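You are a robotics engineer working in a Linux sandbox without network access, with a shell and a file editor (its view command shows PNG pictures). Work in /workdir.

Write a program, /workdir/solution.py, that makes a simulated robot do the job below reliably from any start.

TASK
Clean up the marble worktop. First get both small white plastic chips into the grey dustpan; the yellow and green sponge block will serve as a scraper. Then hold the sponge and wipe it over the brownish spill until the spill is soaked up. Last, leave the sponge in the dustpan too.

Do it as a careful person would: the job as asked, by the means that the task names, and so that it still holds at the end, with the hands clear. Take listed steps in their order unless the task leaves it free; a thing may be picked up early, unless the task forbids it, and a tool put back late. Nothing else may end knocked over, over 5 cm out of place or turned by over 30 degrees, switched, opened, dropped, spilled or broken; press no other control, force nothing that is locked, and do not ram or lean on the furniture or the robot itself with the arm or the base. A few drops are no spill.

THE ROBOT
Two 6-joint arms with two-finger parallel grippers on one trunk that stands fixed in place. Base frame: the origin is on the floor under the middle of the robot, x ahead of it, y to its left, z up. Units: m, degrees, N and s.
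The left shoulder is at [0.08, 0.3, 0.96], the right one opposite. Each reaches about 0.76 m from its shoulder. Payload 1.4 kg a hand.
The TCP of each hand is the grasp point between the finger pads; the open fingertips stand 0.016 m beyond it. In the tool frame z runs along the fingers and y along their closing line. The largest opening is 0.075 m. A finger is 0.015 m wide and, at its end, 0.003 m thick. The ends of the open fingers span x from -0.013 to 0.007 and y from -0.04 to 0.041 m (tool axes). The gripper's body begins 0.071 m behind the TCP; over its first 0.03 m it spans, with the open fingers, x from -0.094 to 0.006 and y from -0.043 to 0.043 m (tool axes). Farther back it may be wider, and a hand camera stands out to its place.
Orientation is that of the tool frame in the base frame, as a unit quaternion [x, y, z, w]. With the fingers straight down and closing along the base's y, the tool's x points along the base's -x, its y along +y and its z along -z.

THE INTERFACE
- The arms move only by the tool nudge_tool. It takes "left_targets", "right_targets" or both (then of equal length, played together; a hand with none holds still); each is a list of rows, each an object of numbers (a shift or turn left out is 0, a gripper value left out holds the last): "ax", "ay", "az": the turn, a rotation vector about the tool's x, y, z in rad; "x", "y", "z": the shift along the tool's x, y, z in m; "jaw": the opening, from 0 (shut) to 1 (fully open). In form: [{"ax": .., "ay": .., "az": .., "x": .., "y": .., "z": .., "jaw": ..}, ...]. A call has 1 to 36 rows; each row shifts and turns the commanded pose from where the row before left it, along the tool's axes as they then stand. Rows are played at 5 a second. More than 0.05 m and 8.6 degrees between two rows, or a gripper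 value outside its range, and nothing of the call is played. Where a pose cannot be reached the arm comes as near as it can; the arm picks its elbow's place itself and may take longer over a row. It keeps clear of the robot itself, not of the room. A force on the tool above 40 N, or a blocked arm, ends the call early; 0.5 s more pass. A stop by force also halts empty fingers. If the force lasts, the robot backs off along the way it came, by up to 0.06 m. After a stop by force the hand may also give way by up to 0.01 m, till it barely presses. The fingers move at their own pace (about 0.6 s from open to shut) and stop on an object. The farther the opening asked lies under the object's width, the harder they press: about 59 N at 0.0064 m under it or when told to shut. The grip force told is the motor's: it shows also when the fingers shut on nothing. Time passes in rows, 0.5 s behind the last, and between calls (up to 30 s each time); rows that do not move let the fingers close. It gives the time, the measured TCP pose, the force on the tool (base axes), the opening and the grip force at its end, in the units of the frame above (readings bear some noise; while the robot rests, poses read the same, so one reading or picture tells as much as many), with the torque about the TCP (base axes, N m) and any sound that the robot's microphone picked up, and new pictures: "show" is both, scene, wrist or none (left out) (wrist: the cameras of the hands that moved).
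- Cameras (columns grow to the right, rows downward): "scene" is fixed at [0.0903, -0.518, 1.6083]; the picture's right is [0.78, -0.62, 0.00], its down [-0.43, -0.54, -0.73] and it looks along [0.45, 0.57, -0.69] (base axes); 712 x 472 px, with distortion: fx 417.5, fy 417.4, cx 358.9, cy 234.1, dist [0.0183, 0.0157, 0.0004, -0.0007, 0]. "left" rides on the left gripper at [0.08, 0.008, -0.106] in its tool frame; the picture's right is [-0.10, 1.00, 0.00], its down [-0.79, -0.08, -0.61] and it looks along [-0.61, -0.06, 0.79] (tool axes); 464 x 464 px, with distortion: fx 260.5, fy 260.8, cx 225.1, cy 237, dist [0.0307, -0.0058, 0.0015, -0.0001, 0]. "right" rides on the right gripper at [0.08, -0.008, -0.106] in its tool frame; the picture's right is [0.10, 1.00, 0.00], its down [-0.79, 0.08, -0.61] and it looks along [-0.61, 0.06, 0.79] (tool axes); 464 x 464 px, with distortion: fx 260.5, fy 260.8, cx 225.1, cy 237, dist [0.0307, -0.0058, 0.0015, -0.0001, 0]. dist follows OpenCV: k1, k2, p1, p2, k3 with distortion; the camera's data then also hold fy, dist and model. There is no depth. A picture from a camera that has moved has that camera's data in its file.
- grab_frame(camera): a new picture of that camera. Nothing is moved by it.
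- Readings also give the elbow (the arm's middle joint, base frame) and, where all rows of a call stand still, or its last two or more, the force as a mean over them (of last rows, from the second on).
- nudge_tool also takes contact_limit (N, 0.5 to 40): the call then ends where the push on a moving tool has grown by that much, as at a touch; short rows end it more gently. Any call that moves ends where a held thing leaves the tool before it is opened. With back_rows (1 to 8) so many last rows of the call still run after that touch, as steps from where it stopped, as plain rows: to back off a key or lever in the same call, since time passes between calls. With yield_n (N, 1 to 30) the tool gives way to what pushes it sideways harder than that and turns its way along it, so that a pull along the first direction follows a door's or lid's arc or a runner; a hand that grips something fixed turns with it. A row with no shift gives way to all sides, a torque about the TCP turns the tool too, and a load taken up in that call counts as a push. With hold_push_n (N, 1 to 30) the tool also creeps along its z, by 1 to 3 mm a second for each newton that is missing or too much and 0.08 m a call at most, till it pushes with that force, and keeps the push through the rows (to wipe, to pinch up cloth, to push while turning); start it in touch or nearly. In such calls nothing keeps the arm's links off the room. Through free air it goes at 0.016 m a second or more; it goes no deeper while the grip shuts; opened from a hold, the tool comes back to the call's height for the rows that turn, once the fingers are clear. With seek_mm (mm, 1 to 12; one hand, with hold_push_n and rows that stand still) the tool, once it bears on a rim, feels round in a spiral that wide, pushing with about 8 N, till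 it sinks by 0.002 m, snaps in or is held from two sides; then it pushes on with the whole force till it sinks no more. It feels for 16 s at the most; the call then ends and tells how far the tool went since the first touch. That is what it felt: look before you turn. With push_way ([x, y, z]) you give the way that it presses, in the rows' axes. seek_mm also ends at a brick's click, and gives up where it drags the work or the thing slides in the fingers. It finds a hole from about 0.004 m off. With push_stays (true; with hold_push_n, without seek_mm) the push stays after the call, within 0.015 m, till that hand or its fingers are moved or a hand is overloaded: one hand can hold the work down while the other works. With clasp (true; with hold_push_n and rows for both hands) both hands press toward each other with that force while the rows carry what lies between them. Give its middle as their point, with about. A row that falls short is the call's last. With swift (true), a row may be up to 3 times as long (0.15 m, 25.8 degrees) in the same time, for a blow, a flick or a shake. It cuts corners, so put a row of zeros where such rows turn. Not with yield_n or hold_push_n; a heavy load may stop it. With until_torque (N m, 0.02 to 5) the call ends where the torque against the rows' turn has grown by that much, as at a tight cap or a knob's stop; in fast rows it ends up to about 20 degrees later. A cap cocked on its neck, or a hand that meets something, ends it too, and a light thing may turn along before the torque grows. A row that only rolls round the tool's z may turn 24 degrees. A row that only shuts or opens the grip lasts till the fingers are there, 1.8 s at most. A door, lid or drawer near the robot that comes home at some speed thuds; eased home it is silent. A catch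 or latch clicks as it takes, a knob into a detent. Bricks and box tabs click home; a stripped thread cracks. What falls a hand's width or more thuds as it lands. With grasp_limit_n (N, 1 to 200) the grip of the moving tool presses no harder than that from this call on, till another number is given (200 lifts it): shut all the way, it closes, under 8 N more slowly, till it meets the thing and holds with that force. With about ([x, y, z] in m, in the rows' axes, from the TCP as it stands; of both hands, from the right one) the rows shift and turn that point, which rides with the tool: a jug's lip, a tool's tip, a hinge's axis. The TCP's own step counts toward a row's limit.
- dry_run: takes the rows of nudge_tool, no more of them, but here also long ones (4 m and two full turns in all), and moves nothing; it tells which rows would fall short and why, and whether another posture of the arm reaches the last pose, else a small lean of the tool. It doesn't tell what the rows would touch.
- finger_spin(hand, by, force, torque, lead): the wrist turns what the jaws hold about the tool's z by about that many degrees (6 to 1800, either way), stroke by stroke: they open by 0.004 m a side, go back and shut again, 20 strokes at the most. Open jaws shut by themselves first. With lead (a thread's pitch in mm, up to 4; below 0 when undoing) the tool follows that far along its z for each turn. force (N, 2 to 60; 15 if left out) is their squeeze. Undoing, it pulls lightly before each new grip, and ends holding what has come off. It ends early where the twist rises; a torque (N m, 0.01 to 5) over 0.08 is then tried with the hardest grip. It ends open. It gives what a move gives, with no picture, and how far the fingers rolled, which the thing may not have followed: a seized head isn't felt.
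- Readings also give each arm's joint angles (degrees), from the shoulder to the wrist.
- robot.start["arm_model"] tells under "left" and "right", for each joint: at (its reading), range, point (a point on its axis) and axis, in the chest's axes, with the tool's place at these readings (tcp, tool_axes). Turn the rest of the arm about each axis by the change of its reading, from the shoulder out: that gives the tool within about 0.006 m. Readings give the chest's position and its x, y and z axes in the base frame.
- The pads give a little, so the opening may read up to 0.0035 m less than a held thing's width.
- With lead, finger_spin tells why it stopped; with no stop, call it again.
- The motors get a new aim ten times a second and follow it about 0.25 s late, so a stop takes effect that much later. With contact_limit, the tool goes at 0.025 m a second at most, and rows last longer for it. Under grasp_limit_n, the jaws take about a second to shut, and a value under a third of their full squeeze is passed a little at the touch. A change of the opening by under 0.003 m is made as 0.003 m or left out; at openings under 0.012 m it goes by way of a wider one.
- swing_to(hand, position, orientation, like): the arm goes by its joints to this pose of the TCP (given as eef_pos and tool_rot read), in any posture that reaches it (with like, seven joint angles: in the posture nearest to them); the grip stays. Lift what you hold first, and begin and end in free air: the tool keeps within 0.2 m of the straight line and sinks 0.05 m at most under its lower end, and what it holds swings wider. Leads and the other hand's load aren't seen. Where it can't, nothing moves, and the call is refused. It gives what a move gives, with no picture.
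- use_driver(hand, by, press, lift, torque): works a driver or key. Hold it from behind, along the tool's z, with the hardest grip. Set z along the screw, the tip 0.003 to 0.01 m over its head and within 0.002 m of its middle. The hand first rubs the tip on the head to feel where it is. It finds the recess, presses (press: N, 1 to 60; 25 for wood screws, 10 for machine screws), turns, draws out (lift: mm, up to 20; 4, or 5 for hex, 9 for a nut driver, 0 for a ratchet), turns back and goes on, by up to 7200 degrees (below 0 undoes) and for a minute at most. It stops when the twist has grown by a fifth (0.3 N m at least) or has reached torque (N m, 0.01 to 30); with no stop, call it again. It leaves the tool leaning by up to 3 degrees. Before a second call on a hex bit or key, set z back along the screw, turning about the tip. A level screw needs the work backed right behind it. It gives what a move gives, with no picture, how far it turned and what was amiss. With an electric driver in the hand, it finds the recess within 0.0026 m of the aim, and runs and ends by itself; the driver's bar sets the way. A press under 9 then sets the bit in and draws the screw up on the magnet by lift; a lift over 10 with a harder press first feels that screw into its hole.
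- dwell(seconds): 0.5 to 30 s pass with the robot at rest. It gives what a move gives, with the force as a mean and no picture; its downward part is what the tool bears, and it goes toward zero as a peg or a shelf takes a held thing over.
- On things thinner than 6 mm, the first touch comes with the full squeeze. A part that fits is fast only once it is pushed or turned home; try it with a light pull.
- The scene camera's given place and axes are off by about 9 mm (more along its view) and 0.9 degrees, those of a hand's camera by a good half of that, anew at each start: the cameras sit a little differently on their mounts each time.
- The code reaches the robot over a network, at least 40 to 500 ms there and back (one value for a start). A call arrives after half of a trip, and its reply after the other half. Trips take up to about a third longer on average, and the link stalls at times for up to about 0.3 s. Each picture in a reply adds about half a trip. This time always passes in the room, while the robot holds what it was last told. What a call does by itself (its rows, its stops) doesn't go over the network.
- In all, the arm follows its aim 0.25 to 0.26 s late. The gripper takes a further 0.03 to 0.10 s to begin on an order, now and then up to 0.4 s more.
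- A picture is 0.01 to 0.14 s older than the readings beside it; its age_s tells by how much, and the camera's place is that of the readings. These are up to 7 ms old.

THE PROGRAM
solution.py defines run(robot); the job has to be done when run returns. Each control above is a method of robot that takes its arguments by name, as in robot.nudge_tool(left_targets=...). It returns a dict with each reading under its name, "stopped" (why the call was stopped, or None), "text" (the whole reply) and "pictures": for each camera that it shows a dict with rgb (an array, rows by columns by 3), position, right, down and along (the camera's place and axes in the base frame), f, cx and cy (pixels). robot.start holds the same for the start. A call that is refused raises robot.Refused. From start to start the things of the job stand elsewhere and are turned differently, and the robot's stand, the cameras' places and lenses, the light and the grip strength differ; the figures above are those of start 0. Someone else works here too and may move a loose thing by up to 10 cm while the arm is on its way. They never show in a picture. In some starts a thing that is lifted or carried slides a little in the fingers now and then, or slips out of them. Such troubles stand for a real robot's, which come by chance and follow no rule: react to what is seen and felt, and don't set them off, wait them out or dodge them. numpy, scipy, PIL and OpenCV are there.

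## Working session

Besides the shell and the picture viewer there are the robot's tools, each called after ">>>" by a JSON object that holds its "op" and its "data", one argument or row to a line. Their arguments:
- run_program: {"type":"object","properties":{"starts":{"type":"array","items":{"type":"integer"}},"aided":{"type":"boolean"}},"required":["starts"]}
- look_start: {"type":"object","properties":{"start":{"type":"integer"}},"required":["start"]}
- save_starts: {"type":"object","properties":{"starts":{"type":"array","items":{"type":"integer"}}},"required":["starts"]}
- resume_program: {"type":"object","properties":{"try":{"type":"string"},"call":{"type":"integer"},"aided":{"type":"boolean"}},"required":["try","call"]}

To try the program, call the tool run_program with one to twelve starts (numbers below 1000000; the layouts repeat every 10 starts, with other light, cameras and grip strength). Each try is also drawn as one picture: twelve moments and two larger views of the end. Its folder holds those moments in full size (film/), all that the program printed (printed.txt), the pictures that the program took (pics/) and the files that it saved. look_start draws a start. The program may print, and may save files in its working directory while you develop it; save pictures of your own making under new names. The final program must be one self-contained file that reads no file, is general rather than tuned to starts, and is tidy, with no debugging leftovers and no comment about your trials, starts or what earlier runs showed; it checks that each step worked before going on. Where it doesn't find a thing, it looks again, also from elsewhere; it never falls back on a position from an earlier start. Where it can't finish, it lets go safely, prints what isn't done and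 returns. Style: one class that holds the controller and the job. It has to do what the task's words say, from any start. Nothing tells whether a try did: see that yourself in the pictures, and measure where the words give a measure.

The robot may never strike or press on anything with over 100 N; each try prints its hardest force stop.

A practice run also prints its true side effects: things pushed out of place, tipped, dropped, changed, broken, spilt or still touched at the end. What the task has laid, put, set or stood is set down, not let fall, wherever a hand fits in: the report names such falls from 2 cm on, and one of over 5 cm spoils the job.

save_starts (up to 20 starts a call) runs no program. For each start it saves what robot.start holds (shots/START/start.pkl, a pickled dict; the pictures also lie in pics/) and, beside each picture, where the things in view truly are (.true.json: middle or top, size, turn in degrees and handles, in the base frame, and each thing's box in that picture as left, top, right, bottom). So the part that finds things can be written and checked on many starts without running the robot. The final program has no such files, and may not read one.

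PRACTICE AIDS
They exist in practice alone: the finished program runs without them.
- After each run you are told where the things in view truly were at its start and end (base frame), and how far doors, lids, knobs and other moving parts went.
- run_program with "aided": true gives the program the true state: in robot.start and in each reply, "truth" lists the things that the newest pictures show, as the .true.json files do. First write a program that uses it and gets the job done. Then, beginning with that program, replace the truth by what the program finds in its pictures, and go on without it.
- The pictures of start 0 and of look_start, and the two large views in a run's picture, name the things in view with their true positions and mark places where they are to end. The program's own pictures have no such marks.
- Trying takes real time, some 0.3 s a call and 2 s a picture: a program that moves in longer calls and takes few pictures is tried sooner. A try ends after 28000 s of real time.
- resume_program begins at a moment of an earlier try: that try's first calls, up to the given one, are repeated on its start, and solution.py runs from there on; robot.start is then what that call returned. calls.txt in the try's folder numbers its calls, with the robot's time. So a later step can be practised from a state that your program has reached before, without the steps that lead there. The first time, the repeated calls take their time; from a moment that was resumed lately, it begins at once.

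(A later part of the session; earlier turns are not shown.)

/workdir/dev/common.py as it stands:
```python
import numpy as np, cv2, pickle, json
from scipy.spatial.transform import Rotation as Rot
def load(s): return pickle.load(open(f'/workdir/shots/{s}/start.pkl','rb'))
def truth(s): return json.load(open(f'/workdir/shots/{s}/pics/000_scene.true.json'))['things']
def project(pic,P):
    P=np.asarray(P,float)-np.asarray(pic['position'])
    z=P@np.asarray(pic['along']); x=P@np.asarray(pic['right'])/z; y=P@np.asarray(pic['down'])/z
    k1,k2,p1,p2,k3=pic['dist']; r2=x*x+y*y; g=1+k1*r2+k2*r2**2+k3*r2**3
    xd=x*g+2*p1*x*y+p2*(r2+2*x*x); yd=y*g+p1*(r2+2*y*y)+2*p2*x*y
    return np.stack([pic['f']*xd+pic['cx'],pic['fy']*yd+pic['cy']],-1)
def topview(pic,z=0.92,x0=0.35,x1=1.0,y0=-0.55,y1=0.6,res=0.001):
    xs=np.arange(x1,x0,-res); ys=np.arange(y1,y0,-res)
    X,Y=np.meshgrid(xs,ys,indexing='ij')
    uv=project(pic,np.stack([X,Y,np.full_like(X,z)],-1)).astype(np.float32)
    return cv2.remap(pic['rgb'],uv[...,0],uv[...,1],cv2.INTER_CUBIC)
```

```bash
cd /workdir; cat dev/build.sh; cat dev/p_head.py; cat dev/p_move.py
```

```text
#!/bin/bash
# build.sh [debug|verbose]
cd /workdir/dev
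python3 - "$1" <<'P'
import sys
parts=[open(f).read().strip('\n') for f in ('p_head.py','p_move.py','p_see.py','p_job.py')]
s=parts[0]+'\n\n\n'+'\n\n'.join(parts[1:])+'\n'
if sys.argv[1]: s+='VERBOSE=%s\n'%(sys.argv[1]=='verbose')+open('debug.py').read()
open('../solution.py','w').write(s); compile(s,'s','exec')
P
"""Clean the worktop: scrape both chips into the dustpan, wipe up the spill, stow the sponge.

The dustpan opens toward the worktop's edge, so the left hand turns it to face the chips.
The sponge goes to the right hand by way of the worktop, and that hand scrapes the chips in.
The left hand then puts the dustpan back, wipes up the spill and lays the sponge in the pan.

Lengths are in metres and angles in degrees, in the base frame. A tool attitude is an azimuth
(the compass direction that the fingers point to) and a tilt (forward from straight down).
"""
from itertools import product, takewhile

import cv2
import numpy as np
from numpy.linalg import norm
from scipy.optimize import least_squares
from scipy.spatial.transform import Rotation

TOP = 0.92                                   # height of the worktop
SPONGE = np.array([0.092, 0.063, 0.031])     # length, width, height
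PAD = 0.008                                  # thickness of the sponge's green layer
CHIP = np.array([0.034, 0.016, 0.016])
PAN_HALF_DEPTH, PAN_HALF_WIDTH = 0.11, 0.122
PAN_LIP, PAN_WALL, PAN_HANDLE = 0.041, 0.046, 0.233
MAP_X, MAP_Y, CELL = (0.34, 0.90), (-0.60, 0.66), 0.002   # the top view's extent and cell size
UP = np.array([0.0, 0.0, 1.0])

HANDS = {"left": 1, "right": -1}             # with the sign of each one's side
JOINTS = [0, 1, 3, 4, 5, 6]                  # the readings of the six joints that move
JOINT_MARGIN, ELBOW_LEAST = 0.04, 0.58       # rad
ARM_RADIUS = 0.055
CAMERA = np.array([0.08, 0.0, -0.106])       # a hand camera and the open fingertips, in tool axes
FINGERTIPS = np.array([[0.004, -0.039, 0.0155], [0.004, 0.039, 0.0155]])

CLEAR = TOP + 0.105                          # a TCP this high passes over the dustpan
GRIP_BACK, GRIP_HEIGHT = 0.012, 0.022        # the TCP behind the sponge's middle and above its foot
DROOP = 0.005                                # how much lower the sponge hangs once it is lifted
SPONGE_SQUEEZE = 12                          # N
SPONGE_TILTS = (36, 42, 30, 22, 12)
PAN_LIFT = 0.022


def heading(angle):
    """Level unit vector of a compass direction."""
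    angle = np.radians(angle)
    return np.stack([np.cos(angle), np.sin(angle), 0 * angle], -1)


def bearing(vector):
    return np.degrees(np.arctan2(vector[..., 1], vector[..., 0]))


def nearest_turn(angle, to, period=180):
    """The equivalent of an angle that lies nearest to another."""
    return (angle - to + period / 2) % period - period / 2 + to


def attitude(azimuth, tilt):
    return Rotation.from_euler("ZY", [azimuth, -tilt], degrees=True).as_matrix() @ np.diag([-1.0, 1.0, -1.0])


def turn_between(start, end, axes=np.eye(3)):
    """The rotation vector from one attitude to another, in the first one's axes unless these are given."""
    return axes @ Rotation.from_matrix(start.T @ end).as_rotvec()


def placed(points, x, y, yaw):
    """Points of a thing's own frame in the base frame, for one pose or arrays of poses."""
    x, y, yaw = (np.asarray(v, float)[..., None] for v in (x, y, np.radians(yaw)))
    a, b, h = np.asarray(points, float).T
    return np.stack(np.broadcast_arrays(x + a * np.cos(yaw) - b * np.sin(yaw),
                                        y + a * np.sin(yaw) + b * np.cos(yaw), TOP + h), -1)


def relative(points, x, y, yaw):
    """The reverse of placed, on the level: how far points lie ahead of a pose and to its left."""
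    x, y, yaw = (np.asarray(v, float)[..., None] for v in (x, y, np.radians(yaw)))
    dx, dy = np.asarray(points)[..., 0] - x, np.asarray(points)[..., 1] - y
    return dx * np.cos(yaw) + dy * np.sin(yaw), dy * np.cos(yaw) - dx * np.sin(yaw)


def sponge_gaps(points, x, y, yaw):
    """Distances of points from the outline of a sponge that lies at this pose, or at these poses."""
    ahead, left = np.abs(relative(np.reshape(points, (-1, 3)), x, y, yaw))
    return np.hypot(np.maximum(ahead - SPONGE[0] / 2, 0), np.maximum(left - SPONGE[1] / 2, 0))


def holding(x, y, azimuth, tilt, height):
    """The tool pose that holds the sponge's middle at x, y, with the TCP at a height over the worktop."""
    return placed([(-GRIP_BACK, 0, height)], x, y, azimuth)[0], attitude(azimuth, tilt)


def rounded_box(length, width, low, high, radius=0.006):
    """Outline points of an upright box with rounded corners."""
    ring = [np.sign(heading(q + 45)) * [length / 2 - radius, width / 2 - radius, 0] + radius * heading(q + a)
            for q in (0, 90, 180, 270) for a in (0, 30, 60, 90)]
    return np.vstack([np.array(ring) + h * UP for h in (low, high)])


def project(cam, points):
    rel = np.asarray(points, float) - cam["position"]
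    depth = np.maximum(rel @ cam["along"], 1e-3)
    x, y = rel @ cam["right"] / depth, rel @ cam["down"] / depth
    k1, k2, p1, p2, k3 = cam["dist"]
    r2 = np.minimum(x * x + y * y, 3.0)
    gain = 1 + r2 * (k1 + r2 * (k2 + r2 * k3))
    u = x * gain + 2 * p1 * x * y + p2 * (r2 + 2 * x * x)
    v = y * gain + p1 * (r2 + 2 * y * y) + 2 * p2 * x * y
    return np.stack([cam["f"] * u + cam["cx"], cam["fy"] * v + cam["cy"]], -1)


def cast(cam, pixels, z):
    """Where the rays through these pixels meet a level plane."""
    matrix = np.array([[cam["f"], 0, cam["cx"]], [0, cam["fy"], cam["cy"]], [0, 0, 1]])
    flat = cv2.undistortPoints(np.asarray(pixels, float).reshape(-1, 1, 2), matrix, np.asarray(cam["dist"]))[:, 0]
    rays = flat[:, :1] * cam["right"] + flat[:, 1:] * cam["down"] + cam["along"]
    return cam["position"] + rays * (z - cam["position"][2]) / np.minimum(rays[:, 2:], -1e-3)


def sample(image, pixels):
    """Image values at fractional pixels of any array shape; NaN outside the image."""
    pixels = np.asarray(pixels, np.float32)
    flat = pixels.reshape(-1, 2)
    rows = np.resize(flat, (len(flat) // 1024 + 1, 1024, 2))
    values = cv2.remap(image, rows, None, cv2.INTER_LINEAR, borderValue=(np.nan,) * 4)
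    return values.reshape(-1, *image.shape[2:])[:len(flat)].reshape(pixels.shape[:-1] + image.shape[2:])


def moved_camera(cam, shift, turn, pivot):
    """The camera after a turn (rotation vector, rad) about a point, and a shift."""
    rot = Rotation.from_rotvec(turn).as_matrix()
    axes = {name: rot @ cam[name] for name in ("right", "down", "along")}
    return {**cam, **axes, "position": pivot + rot @ (cam["position"] - pivot) + shift}


def log_colours(cam):
    return np.log(cam["rgb"].astype(np.float32) + 8)


def blobs(mask, least):
    """Masks of the connected patches with at least so many pixels, the largest first."""
    count, labels, stats, _ = cv2.connectedComponentsWithStats(mask.astype(np.uint8))
    order = sorted(range(1, count), key=lambda i: -stats[i, cv2.CC_STAT_AREA])
    return [labels == i for i in order if stats[i, cv2.CC_STAT_AREA] >= least]


def morph(mask, operation, size):
    disc = cv2.getStructuringElement(cv2.MORPH_ELLIPSE, (size, size))
    return cv2.morphologyEx(mask.astype(np.uint8), operation, disc) > 0



def around(mask, speck, width):
    """The surroundings of a mask, without its specks."""
    return morph(morph(mask, cv2.MORPH_OPEN, speck), cv2.MORPH_DILATE, width)
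class WorktopCleaner:
    def __init__(self, robot):
        self.robot = robot
        self.state = dict(robot.start)
        self.mounts = {hand: np.zeros(3) for hand in HANDS}   # hand cameras' offsets, in tool axes
        self.leans = {hand: np.zeros(3) for hand in HANDS}    # hands' true attitudes less their readings
        self.sightings = []                 # scene pixels of places that a hand has measured
        self.scene_error = np.zeros(6)      # shift and turn that put the scene camera right
        self.edge = None                    # x of the worktop's front edge
        self.pan = self.pan_home = None     # x, y and yaw
        self.pan_untouched = True
        self.chips, self.clutter, self.spill = [], [], None
        self.sponge = None                  # where it was last seen or left
        self.grip = None                    # how the sponge is held
        self.undone = ["scrape the chips into the dustpan", "put the dustpan back",
                       "wipe up the spill", "leave the sponge in the dustpan"]

    # ------------------------------------------------------------------ arms

    def pose(self, hand):
        return np.array(self.state[f"{hand}_eef_pos"]), Rotation.from_quat(self.state[f"{hand}_tool_rot"]).as_matrix()

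    def joints(self, hand):
        return np.radians(self.state[f"{hand}_joint angles"])[JOINTS]

    def chain(self, hand, joints):
        """The tool's pose at these joint angles, with each joint's axis and a point on it."""
        model = self.robot.start["arm_model"][hand]
        turn, shift = np.array(self.state["chest axes"], float).T, np.array(self.state["chest position"])
        axes, points = [], []
        for i, angle in zip(JOINTS, joints):
            axis, point = np.array(model["axis"][i]), np.array(model["point"][i])
            axes.append(turn @ axis)
            points.append(turn @ point + shift)
            turn = turn @ cv2.Rodrigues(axis * (angle - np.radians(model["at"][i])))[0]
            shift = points[-1] - turn @ point
        return (turn @ model["tcp"] + shift, turn @ np.array(model["tool_axes"]).T), np.array(axes), np.array(points)

    def solve(self, hand, pose):
        """Joint angles for a pose, or None if it is not well within reach."""
        model = self.robot.start["arm_model"][hand]
        low, high = (np.radians(model["range"])[JOINTS] + [JOINT_MARGIN, -JOINT_MARGIN]).T
        low[2] = max(low[2], ELBOW_LEAST)
        joints = np.radians(model["at"])[JOINTS]
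        for _ in range(40):
            (position, rotation), axes, points = self.chain(hand, joints)
            miss = np.r_[pose[0] - position, 0.3 * turn_between(rotation, pose[1], rotation)]
            if norm(miss) < 5e-4:
                return joints
            jacobian = np.vstack([np.cross(axes, position - points).T, 0.3 * axes.T])
            step = jacobian.T @ np.linalg.solve(jacobian @ jacobian.T + 1e-4 * np.eye(6), miss)
            joints = np.clip(joints + step * min(1, 0.4 / np.abs(step).max()), low, high)
        return None

    def reaches(self, hand, poses):
        return all(self.solve(hand, pose) is not None for pose in poses)

    def hidden(self, cam, places, postures=None):
        """Which places the arms hide from a camera, as they stand or at the given joint angles."""
        balls = []
        for hand, joints in (postures or {hand: self.joints(hand) for hand in HANDS}).items():
            (position, rotation), _, points = self.chain(hand, joints)
            spine = [*points[1:], position - 0.04 * rotation[:, 2], position + rotation @ CAMERA]
            balls += [np.linspace(a, b, 7) for a, b in zip(spine, spine[1:])]
        balls = np.vstack(balls) - cam["position"]
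        rays = np.asarray(places) - cam["position"]
        along = (rays / norm(rays, axis=-1, keepdims=True)) @ balls.T
        return ((balls ** 2).sum(1) - along ** 2 < ARM_RADIUS ** 2).any(-1)

    def play(self, hand, rows, **options):
        """Run rows; False if something stopped them."""
        for first in range(0, len(rows), 36):
            self.state.update(self.robot.nudge_tool(**{f"{hand}_targets": rows[first:first + 36]}, **options))
            if self.state["stopped"]:
                return False
        return True

    def jaws(self, hand, opening, squeeze=200):
        """Open or shut the fingers; gives the width that they come to."""
        self.play(hand, [{"jaw": opening}, {"x": 0.0}], grasp_limit_n=squeeze)
        return self.state[f"{hand}_width"]

    def follow(self, hand, poses, step=0.03):
        """Move through poses in straight lines; True if the hand gets to the last.

        The rows start from the measured pose, so each call also makes up for the arm's sag and lag.
        """
        position, rotation = self.pose(hand)
        rows = []
        for goal, facing in poses:
            way, turn = goal - position, turn_between(rotation, facing)
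            count = int(max(norm(way), 0.32 * norm(turn)) / step) + 1
            for _ in range(count):
                row = np.r_[rotation.T @ way, turn] / count
                rows.append(dict(zip(("x", "y", "z", "ax", "ay", "az"), row.tolist())))
                rotation = rotation @ cv2.Rodrigues(turn / count)[0]
            position = goal
        return self.play(hand, rows) and norm(self.pose(hand)[0] - position) < 0.025

    def settle(self, hand, pose, tolerance, step=0.02, tries=4):
        """Move to a pose in free air, and correct until the hand reads it."""
        for _ in range(tries):
            if not self.follow(hand, [pose], step):
                return False
            if np.abs(self.pose(hand)[0] - pose[0]).max() < tolerance:
                break
        return True

    def travel(self, hand, pose):
        """Swing to a pose by the joints, which keeps them in range, without sinking on the way."""
        start, end = self.joints(hand), self.solve(hand, pose)
        if end is None:
            return False
        floor = [-np.inf, -np.inf, min(self.pose(hand)[0][2], pose[0][2])]
        count = int(np.degrees(np.abs(end - start)).max() / 7) + 1
        way = [self.chain(hand, joints)[0] for joints in np.linspace(start, end, count + 1)[1:-1]]
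        return self.follow(hand, [(np.maximum(position, floor), rotation) for position, rotation in way] + [pose], 0.045)

    def above(self, hand, pose, height):
        """A pose at about this height over the given one, drawn back as far as the reach needs."""
        back = heading(bearing(self.chain(hand, self.joints(hand))[2][0] - pose[0]))
        for lower, inward in product((0, 0.015, 0.03), (0, 0.015, 0.03)):
            lifted = np.r_[pose[0][:2], max(height - lower, pose[0][2])] + inward * back, pose[1]
            if self.reaches(hand, [lifted]):
                return lifted
        return pose

    def rise(self, hand, height):
        position, rotation = self.pose(hand)
        if position[2] > height - 0.012:
            return True
        first = position + min(0.022, height - position[2]) * UP, rotation
        return self.follow(hand, [first, self.above(hand, first, height)], 0.022)

    def go(self, hand, pose, height=CLEAR):
        """Rise to a height, cross over to a pose and come down to it; True if the hand gets there."""
        over = self.above(hand, pose, height)
        return (self.rise(hand, height) and self.travel(hand, over)
                and (norm(over[0] - pose[0]) < 0.002 or self.follow(hand, [pose])))

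    def rest(self, hand):
        """Take an empty hand aside, out of the other's way and of the scene camera's view."""
        way = 65 * HANDS[hand]
        pose = np.array([0.06, 0.3 * HANDS[hand], CLEAR]) + 0.25 * heading(way), attitude(way, 20)
        if norm(self.pose(hand)[0] - pose[0]) > 0.03 and not any(self.go(hand, pose) for _ in range(3)):
            raise RuntimeError(f"the {hand} arm is blocked")
```

```bash
cd /workdir; cat dev/p_see.py; cat dev/debug.py; cat dev/lib.py
```

```text
    # ------------------------------------------------------------------ reading pictures

    @staticmethod
    def top_view(cam, z=TOP):
        """The picture's log colours laid out on the worktop, and each cell's place."""
        grid = np.stack(np.meshgrid(np.arange(*MAP_X, CELL), np.arange(*MAP_Y, CELL), [z], indexing="ij"), -1)[:, :, 0]
        return sample(log_colours(cam), project(cam, grid)), grid

    def find_edge(self, cam):
        """The worktop's front edge, from its blue band: x as a polynomial of y."""
        view, grid = self.top_view(cam)
        view = cv2.GaussianBlur(view, (9, 1), 0)
        blue = np.nan_to_num(view[..., 2] - view[..., 0])
        step = np.zeros_like(blue)
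        step[:-3] = np.clip(blue[:-3] - blue[3:], 0, 0.3) * (blue[:-3] > 0.12)
        ys = grid[0, :, 1]
        lines = [(slope, x) for slope in np.arange(-0.12, 0.121, 0.005) for x in np.arange(0.37, 0.62, CELL)]
        rows = np.rint((np.array(lines) @ np.stack([ys, np.ones_like(ys)]) - MAP_X[0]) / CELL).astype(int)
        scores = step[rows.clip(0, len(step) - 1), np.arange(len(ys))].mean(1)
        slope, x = lines[int(np.argmax(scores))]
        return np.array([slope, x + 0.003]) if scores.max() > 0.03 else None

    def find_clutter(self, cam, edge):
        """Places at the back of the worktop that are too dark or too colourful for marble."""
        view, grid = (cells[::3, ::3] for cells in self.top_view(cam))
        shade = view.mean(2) - np.nanmedian(view)
        return grid[((np.ptp(view, axis=2) > 0.5) | (shade < -0.9)) & (np.abs(grid[..., 0] - edge - 0.27) < 0.07)
                    & (np.abs(grid[..., 1] + 0.25) < 0.27)]

    @staticmethod
    def fingertip_shift(wide, narrow, pose):
        """A hand camera's offset in tool axes, from pictures with wide and narrow jaws, or None."""
        position, rotation = pose
        darker = (log_colours(narrow) - log_colours(wide)).max(2) > 0.25
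        rows, columns = np.indices(darker.shape)
        tips = position + FINGERTIPS @ rotation.T
        seen = []
        for tip, root in zip(project(wide, tips), project(wide, tips - 0.02 * rotation[:, 2])):
            finger = blobs(darker & (np.hypot(columns - tip[0], rows - tip[1]) < 36), 40)
            if not finger:
                return None
            pixels = np.argwhere(finger[0])[:, ::-1]
            seen.append(pixels[np.argsort(pixels @ (root - tip))[:5]].mean(0))
        fit = least_squares(lambda shift: np.r_[(project(wide, tips - rotation @ shift) - seen).ravel(), shift / 0.003],
                            np.zeros(3), x_scale=0.005)
        return fit.x if np.abs(fit.fun[:4]).max() < 3.5 and norm(fit.x) < 0.02 else None

    @staticmethod
    def sponge_masks(cam):
        """For each patch that may be the sponge, the masks of its green layer and of all of it."""
        r, g, b = np.moveaxis(cv2.GaussianBlur(log_colours(cam), (0, 0), 0.7), -1, 0)
        tint = (r + g) / 2 - b
        green = (g - r > 0.1) & (g - b > 0.02) & around((g - r > 0.18) & (g - b > 0.08), 3, 5)
        yellow = (tint > 0.3) & around((tint > 0.45) & (r - g < 0.2) & ~green, 2, 3)
        for pad in blobs(morph(green, cv2.MORPH_CLOSE, 3), 20)[:6]:
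            yield pad, next(whole for whole in blobs(morph(pad | yellow, cv2.MORPH_CLOSE, 5), 20) if whole[pad].any())

    def find_sponge(self, cam, near, within, pivot=None, play=0.02):
        """The sponge's pose if it shows within a distance of a place, or None."""
        for masks in self.sponge_masks(cam):
            ray = cast(cam, np.argwhere(masks[1]).mean(0)[::-1], TOP + SPONGE[2] / 2)[0] - cam["position"]
            by_size = cam["f"] * SPONGE[0] / np.sqrt(masks[1].sum())
            middle = cam["position"] + ray * min(1.0, by_size / norm(ray))
            if (np.abs(middle - near)[:2] < np.add(within, 0.03)).all() and abs(middle[2] - TOP) < 0.1:
                sponge = self.fit_sponge(cam, masks, middle, pivot, play)
                if sponge["misfit"] < 0.06 and (np.abs(sponge["at"] - near)[:2] < within).all():
                    return sponge
        return None

    @staticmethod
    def fit_sponge(cam, masks, middle, pivot, play):
        """The sponge's pose from its outlines.

        For a hand camera, pivot is the TCP: its true height is then fitted too, and its lean
        within about the play (rad).
        "standing" tells that it is on a long side, with its green face to the left of its yaw.
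        """
        ways = heading(np.arange(0, 360, 15))[:, :2].T
        reach, clipped = [], []
        for mask in masks:
            pixels = np.argwhere(mask)[:, ::-1]
            outermost = pixels[np.argmax(pixels @ ways, 0)]
            reach.append((pixels @ ways).max(0))
            clipped.append(((outermost < 2) | (outermost > np.array(mask.shape[::-1]) - 3)).any(1))
        flat = [rounded_box(*SPONGE[:2], low, SPONGE[2]) for low in (SPONGE[2] - PAD, 0.001)]
        standing = [box[:, [0, 2, 1]] + [0, -SPONGE[2] / 2, SPONGE[1] / 2] for box in flat]

        def misses(v, boxes):
            view = cam if pivot is None else moved_camera(cam, -v[3] * UP, [v[4], v[5], 0], pivot)
            out = []
            for box, seen, cut, weight in zip(boxes, reach, clipped, (1.0, 0.4)):
                miss = (project(view, placed(box, v[0], v[1], v[2] * 100)) @ ways).max(0) - seen
                out.append(weight * np.where(cut, np.minimum(miss, 0), miss))
            return np.concatenate(out + [v[3:] / [0.004, play, play]])

        span = np.sqrt(masks[1].sum()) + 30
        best = None
        for boxes, yaws in ((flat, (0, 45, 90, 135)), (standing, range(0, 360, 60))):
            for yaw in yaws:
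                fit = least_squares(misses, [*middle[:2], yaw / 100, 0, 0, 0], args=(boxes,), loss="soft_l1",
                                    x_scale=[0.01, 0.01, 0.1, 0.01, 0.05, 0.05], max_nfev=30)
                misfit = np.abs(fit.fun[:-3]).mean() / span * (1.0 if boxes is flat else 1.5)
                if best is None or misfit < best["misfit"]:
                    best = {"at": np.array([*fit.x[:2], TOP + fit.x[3]]), "yaw": fit.x[2] * 100, "misfit": misfit,
                            "standing": boxes is standing, "lean": fit.x[4:], "whole": not np.any(clipped[0])}
            if best["misfit"] < 0.008:
                break
        return best

    @staticmethod
    def pan_edges():
        """Points along the dustpan's edges, the way across each, and which side is the brighter."""
        d, w = PAN_HALF_DEPTH, PAN_HALF_WIDTH
        lines = [((-d, 0.002 - w, 0), (-d, w - 0.002, 0), (-1, 0, 0), 1),
                 ((PAN_LIP - d, 0.01 - w, 0.002), (PAN_LIP - d, w - 0.01, 0.002), (1, 0, 0), 1),
                 ((d, -w, PAN_WALL), (d, w, PAN_WALL), (1, 0, 0), 0)]
        for side in (-1, 1):
            lines += [((-d, side * (w - 0.002), 0), (PAN_LIP - d, side * w, 0.01), (0, side, 0), 1),
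                      ((PAN_LIP - d, side * w, 0.01), (0.05, side * w, PAN_WALL), (0, side, 0), 0),
                      ((0.05, side * w, PAN_WALL), (d, side * w, PAN_WALL), (0, side, 0), 0)]
        return (np.vstack([np.linspace(a, b, 16) for a, b, _, _ in lines]),
                np.repeat([line[2] for line in lines], 16, 0), np.repeat([line[3] for line in lines], 16))

    def find_pan(self, cam, edge, yaw_near):
        """The dustpan's middle and the way from its lip to its handle as (x, y, yaw), or None."""
        grey = log_colours(cam).mean(2)
        view, grid = self.top_view(cam)
        plain = np.where(view[..., 2] - view[..., 0] > 0.3, np.nan, view.mean(2))[::2, ::2].astype(np.float32)
        across = np.linspace(-0.09, 0.09, 7)
        strips = np.array([(g - PAN_HALF_DEPTH, s, 0) for g in (-0.008, 0.02, 0.055) for s in across])
        spots = grid[::3, ::3].reshape(-1, 3)
        spots = spots[(np.abs(spots[:, 0] - edge - 0.14) < 0.13) & (np.abs(spots[:, 1]) < 0.3)]
        guesses = []
        for yaw in yaw_near + np.arange(-60, 61, 5):
            cells = (placed(strips, spots[:, 0], spots[:, 1], yaw)[..., 1::-1] - [MAP_Y[0], MAP_X[0]]) / (2 * CELL)
            before, lip, floor = np.moveaxis(sample(plain, cells).reshape(-1, 3, len(across)), 1, 0)
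            scores = np.nan_to_num(np.clip(before - lip, -0.3, 0.4) + np.clip(floor - lip, -0.3, 0.4)
                                   - np.abs(lip - np.sort(lip, 1)[:, 2:3]).clip(0, 0.4)).mean(1)
            guesses += [(scores[i], *spots[i, :2], yaw) for i in np.argsort(-scores)[:3]]
        points, ways, signed = self.pan_edges()

        def match(poses):
            inner, outer = (sample(grey, project(cam, placed(points + k * ways, *poses.T))) for k in (-0.002, 0.002))
            step = np.nan_to_num(outer - inner)
            return np.tanh(np.where(signed, step, np.abs(step)) / 0.25).mean(1)

        def climb(pose):
            nearby = np.stack(np.meshgrid(*[np.arange(-2, 3)] * 3), -1).reshape(-1, 3)
            slides = pose + np.outer(np.arange(-0.04, 0.041, 0.002), heading(pose[2] + 90))
            pose = slides[np.argmax(match(slides))]
            for size in (0.002, 0.002, 0.001, 0.0005):
                poses = pose + nearby * [size, size, size * 500]
                pose = poses[np.argmax(match(poses))]
            return pose

        poses = np.array([climb(np.array(guess[1:])) for guess in sorted(guesses, reverse=True)[:8]])
        scores = match(poses)
        return poses[np.argmax(scores)] if scores.max() > 0.35 else None

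    @staticmethod
    def chip_spots(cam, low, high):
        """Places between two corners that look like a chip, as (score, place), the best first."""
        grey = log_colours(cam).min(2)
        axes = [np.arange(a - 0.025, b + 0.025, 0.001) for a, b in zip(low, high)]
        grid = np.stack(np.meshgrid(*axes, [TOP], indexing="ij"), -1)[:, :, 0]
        tops, feet = (sample(grey, project(cam, grid + h * UP)) for h in (CHIP[2], 0))
        if not np.isfinite(feet).any():
            return []
        grid = grid[25:-25, 25:-25]
        to_camera = cam["position"] - grid

        def at(view, offset):
            i, j = np.rint(offset[:2] * 1000).astype(int) + 25
            return view[i:i + grid.shape[0], j:j + grid.shape[1]]

        face = [(0, 0), (0, 4), (0, -4)] + [(a, b) for a in (-13.5, 13.5) for b in (-4, 4)]
        rim = [(a, b) for a in (-12, 0, 12) for b in (-12.5, 12.5)] + [(a, b) for a in (-22, 22) for b in (-5, 5)]
        model = np.pad(face + [(-8, 0), (8, 0)] + rim, ((0, 0), (0, 1))) / 1000
        scores = np.full(grid.shape[:2], -1.0, np.float32)
        for yaw in range(0, 180, 15):
            offsets = placed(model, 0, 0, yaw) * [1, 1, 0]
            values = np.array([at(tops, offset) for offset in offsets[:9]])
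            # A side that faces the camera hides the worktop next to it: look beside its foot.
            ring = np.sort([np.where(to_camera @ offset > 0, at(feet, offset), at(tops, offset))
                            for offset in offsets[9:]], 0)
            bright = values[:7].mean(0)
            score = (np.minimum(bright - ring[-4:].mean(0), 0.3) + 0.6 * np.clip(bright - values[7:].max(0), 0, 0.35)
                     - values[:7].std(0) - np.maximum(np.nanmedian(feet) - 0.35 - ring[6], 0))
            scores = np.fmax(scores, score)
        peaks = (scores > 0.05) & (scores == cv2.dilate(scores, np.ones((25, 25))))
        return sorted(zip(scores[peaks], grid[peaks]), key=lambda spot: -spot[0])

    def brownness(self, cam):
        """How much browner than the marble each cell of the top view is."""
        view, grid = self.top_view(cam)
        r, g, b = np.moveaxis(cv2.GaussianBlur(view, (0, 0), 0.8), -1, 0)
        tint = (r + g) / 2 - b
        strip = (np.abs(grid[..., 0] - 0.6) < 0.07) & np.isfinite(tint)
        tint = np.nan_to_num(tint - np.median(tint[strip]))
        return np.where((r - g > -0.04) & (r - g < 0.3), tint, 0), grid



# ---------------- development hooks (not part of the final program)
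import pickle, time, traceback, sys
PROBE = VERBOSE
np.set_printoptions(precision=3, suppress=True, linewidth=220)
def _short(v):
    if isinstance(v, dict): return '{cam}' if 'rgb' in v else '{' + ', '.join(f'{k}={_short(x)}' for k, x in v.items()) + '}'
    if isinstance(v, np.ndarray): return str(np.round(v, 4)) if v.size < 7 else f'<{v.shape}>'
    if isinstance(v, (tuple, list)): return '(' + ', '.join(_short(x) for x in v[:4]) + ')'
    if isinstance(v, (float, np.floating)): return '%.4g' % v
    return str(v)
class _Proxy:
    def __init__(s, robot): s.r = robot; s.start = robot.start; s.Refused = robot.Refused; s.n = 0; s.t = 0; s.log = []; s.truth = None; s.depth = 0; s.last = {}
    def nudge_tool(s, **k):
        o = s.r.nudge_tool(**k); s.n += 1; s.t = o['time']
        h = 'left' if 'left_targets' in k else 'right'
        s.log.append(('move', s.n, h, k, {a: b for a, b in o.items() if a != 'pictures'}))
        if o['stopped'] or 'reach' in o['text'] or 'sound' in o['text']: print(' ' * s.depth, '!!', s.n, o['stopped'], [l for l in o['text'].split('\n') if not l.startswith(('left_', 'right_', 'chest', 'time'))][:3])
        return o
    def grab_frame(s, camera):
        o = s.r.grab_frame(camera=camera); s.n += 1
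        if o.get('truth'):
            for i, t in enumerate(x for x in o['truth'] if x['name'] in ('dustpan', 'sponge', 'corner block')):
                if camera != 'scene' and t['name'] != 'sponge': continue
                txt = f"{t['name'][:6]} {t['centre']} {t.get('yaw', '')} {t.get('tilt', '')} {t.get('foot_top_z', t.get('top_z'))}"
                if t['name'] == 'dustpan': txt += ' C=' + str(np.array(t['centre']) + 0.0615 * heading(t['yaw']))
                if txt not in s.last: print(' ' * s.depth, '   TRUE', txt); s.last[txt] = 1
        s.log.append(('pic', s.n, camera, {a: b for a, b in o['pictures'][camera].items() if a != 'rgb'}, o.get('truth')))
        return o
def _wrap(name, mode):
    f = getattr(WorktopCleaner, name)
    def g(self, *a, **k):
        p = self.robot
        if mode == 'in': print(' ' * p.depth + f'[{p.n} {p.t:.0f}s] {name}', *map(_short, a)); p.depth += 1
        t0 = time.process_time()
        try: r = f(self, *a, **k)
        finally:
            if mode == 'in': p.depth -= 1
        if mode == 'out': print(' ' * p.depth + f'[{p.n}] {name} ->', _short(r), '%.1fs' % (time.process_time() - t0) if time.process_time() - t0 > 1 else '')
        if mode == 'move':
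            pos, R = self.pose(a[0]); goal = a[1][-1]
            e = (pos - goal[0]) * 1000
            if PROBE and sys._getframe(1).f_code.co_name in ('scrape_once', 'wipe', 'lift_pan_along'): p.grab_frame('scene')
            if VERBOSE or not r: print(' ' * p.depth + f'[{p.n}] {a[0][0]} {r} at', pos, 'err', e.round(0), 'rot', np.degrees(turn_between(goal[1], R)).round(1), 'F', self.state[a[0] + '_wrist_force'], 'w', self.state[a[0] + '_width'])
        return r
    setattr(WorktopCleaner, name, g)
for _n in 'align_hand_camera align_scene_camera take_sponge place_sponge move_pan lift_pan_along scrape_once wipe topple_sponge lookout locate_sponge let_go'.split(): _wrap(_n, 'in')
for _n in 'jaws sight_sponge sponge_in chips_in plan_stroke handover_spot spot_in_pan find_pan find_edge holds_sponge spill_in'.split():
    if hasattr(WorktopCleaner, _n): _wrap(_n, 'out')
_wrap('follow', 'move')
def run(robot):
    p = _Proxy(robot); j = WorktopCleaner(p)
    try: j.run()
    except Exception: traceback.print_exc(file=sys.stdout)
    print('mounts', j.mounts, 'leans', {h: np.degrees(v) for h, v in j.leans.items()}, 'scene', j.scene_error, 'edge', j.edge, 'undone', j.undone, 'time', p.t)
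    pickle.dump(p.log, open('log.pkl', 'wb'))
import types,time,pickle,sys,os
D='/workdir/dev/'
exec(''.join(open(D+f).read()+'\n' for f in ('p_head.py','p_move.py','p_see.py','p_job.py') if os.path.exists(D+f)))
from common import load,truth
np.set_printoptions(precision=3,suppress=True,linewidth=200)
def make(s): return WorktopCleaner(types.SimpleNamespace(start=load(s)))
import glob,json
def pics(run):
    """(call number, camera name, cam, truth) for each grab of a debug run"""
    log=pickle.load(open(run+'/log.pkl','rb')); files=[f for f in sorted(glob.glob(run+'/pics/*.png'),key=lambda f:int(os.path.basename(f).split('_')[0])) if not os.path.basename(f).startswith('000')]
    st={}; out=[]; it=iter(files)
    for e in log:
        if e[0]=='move': st=e[4]
        else: out.append((e[1],e[2],{**e[3],'rgb':cv2.imread(next(it))[...,::-1].copy()},e[4],st))
    return out
```

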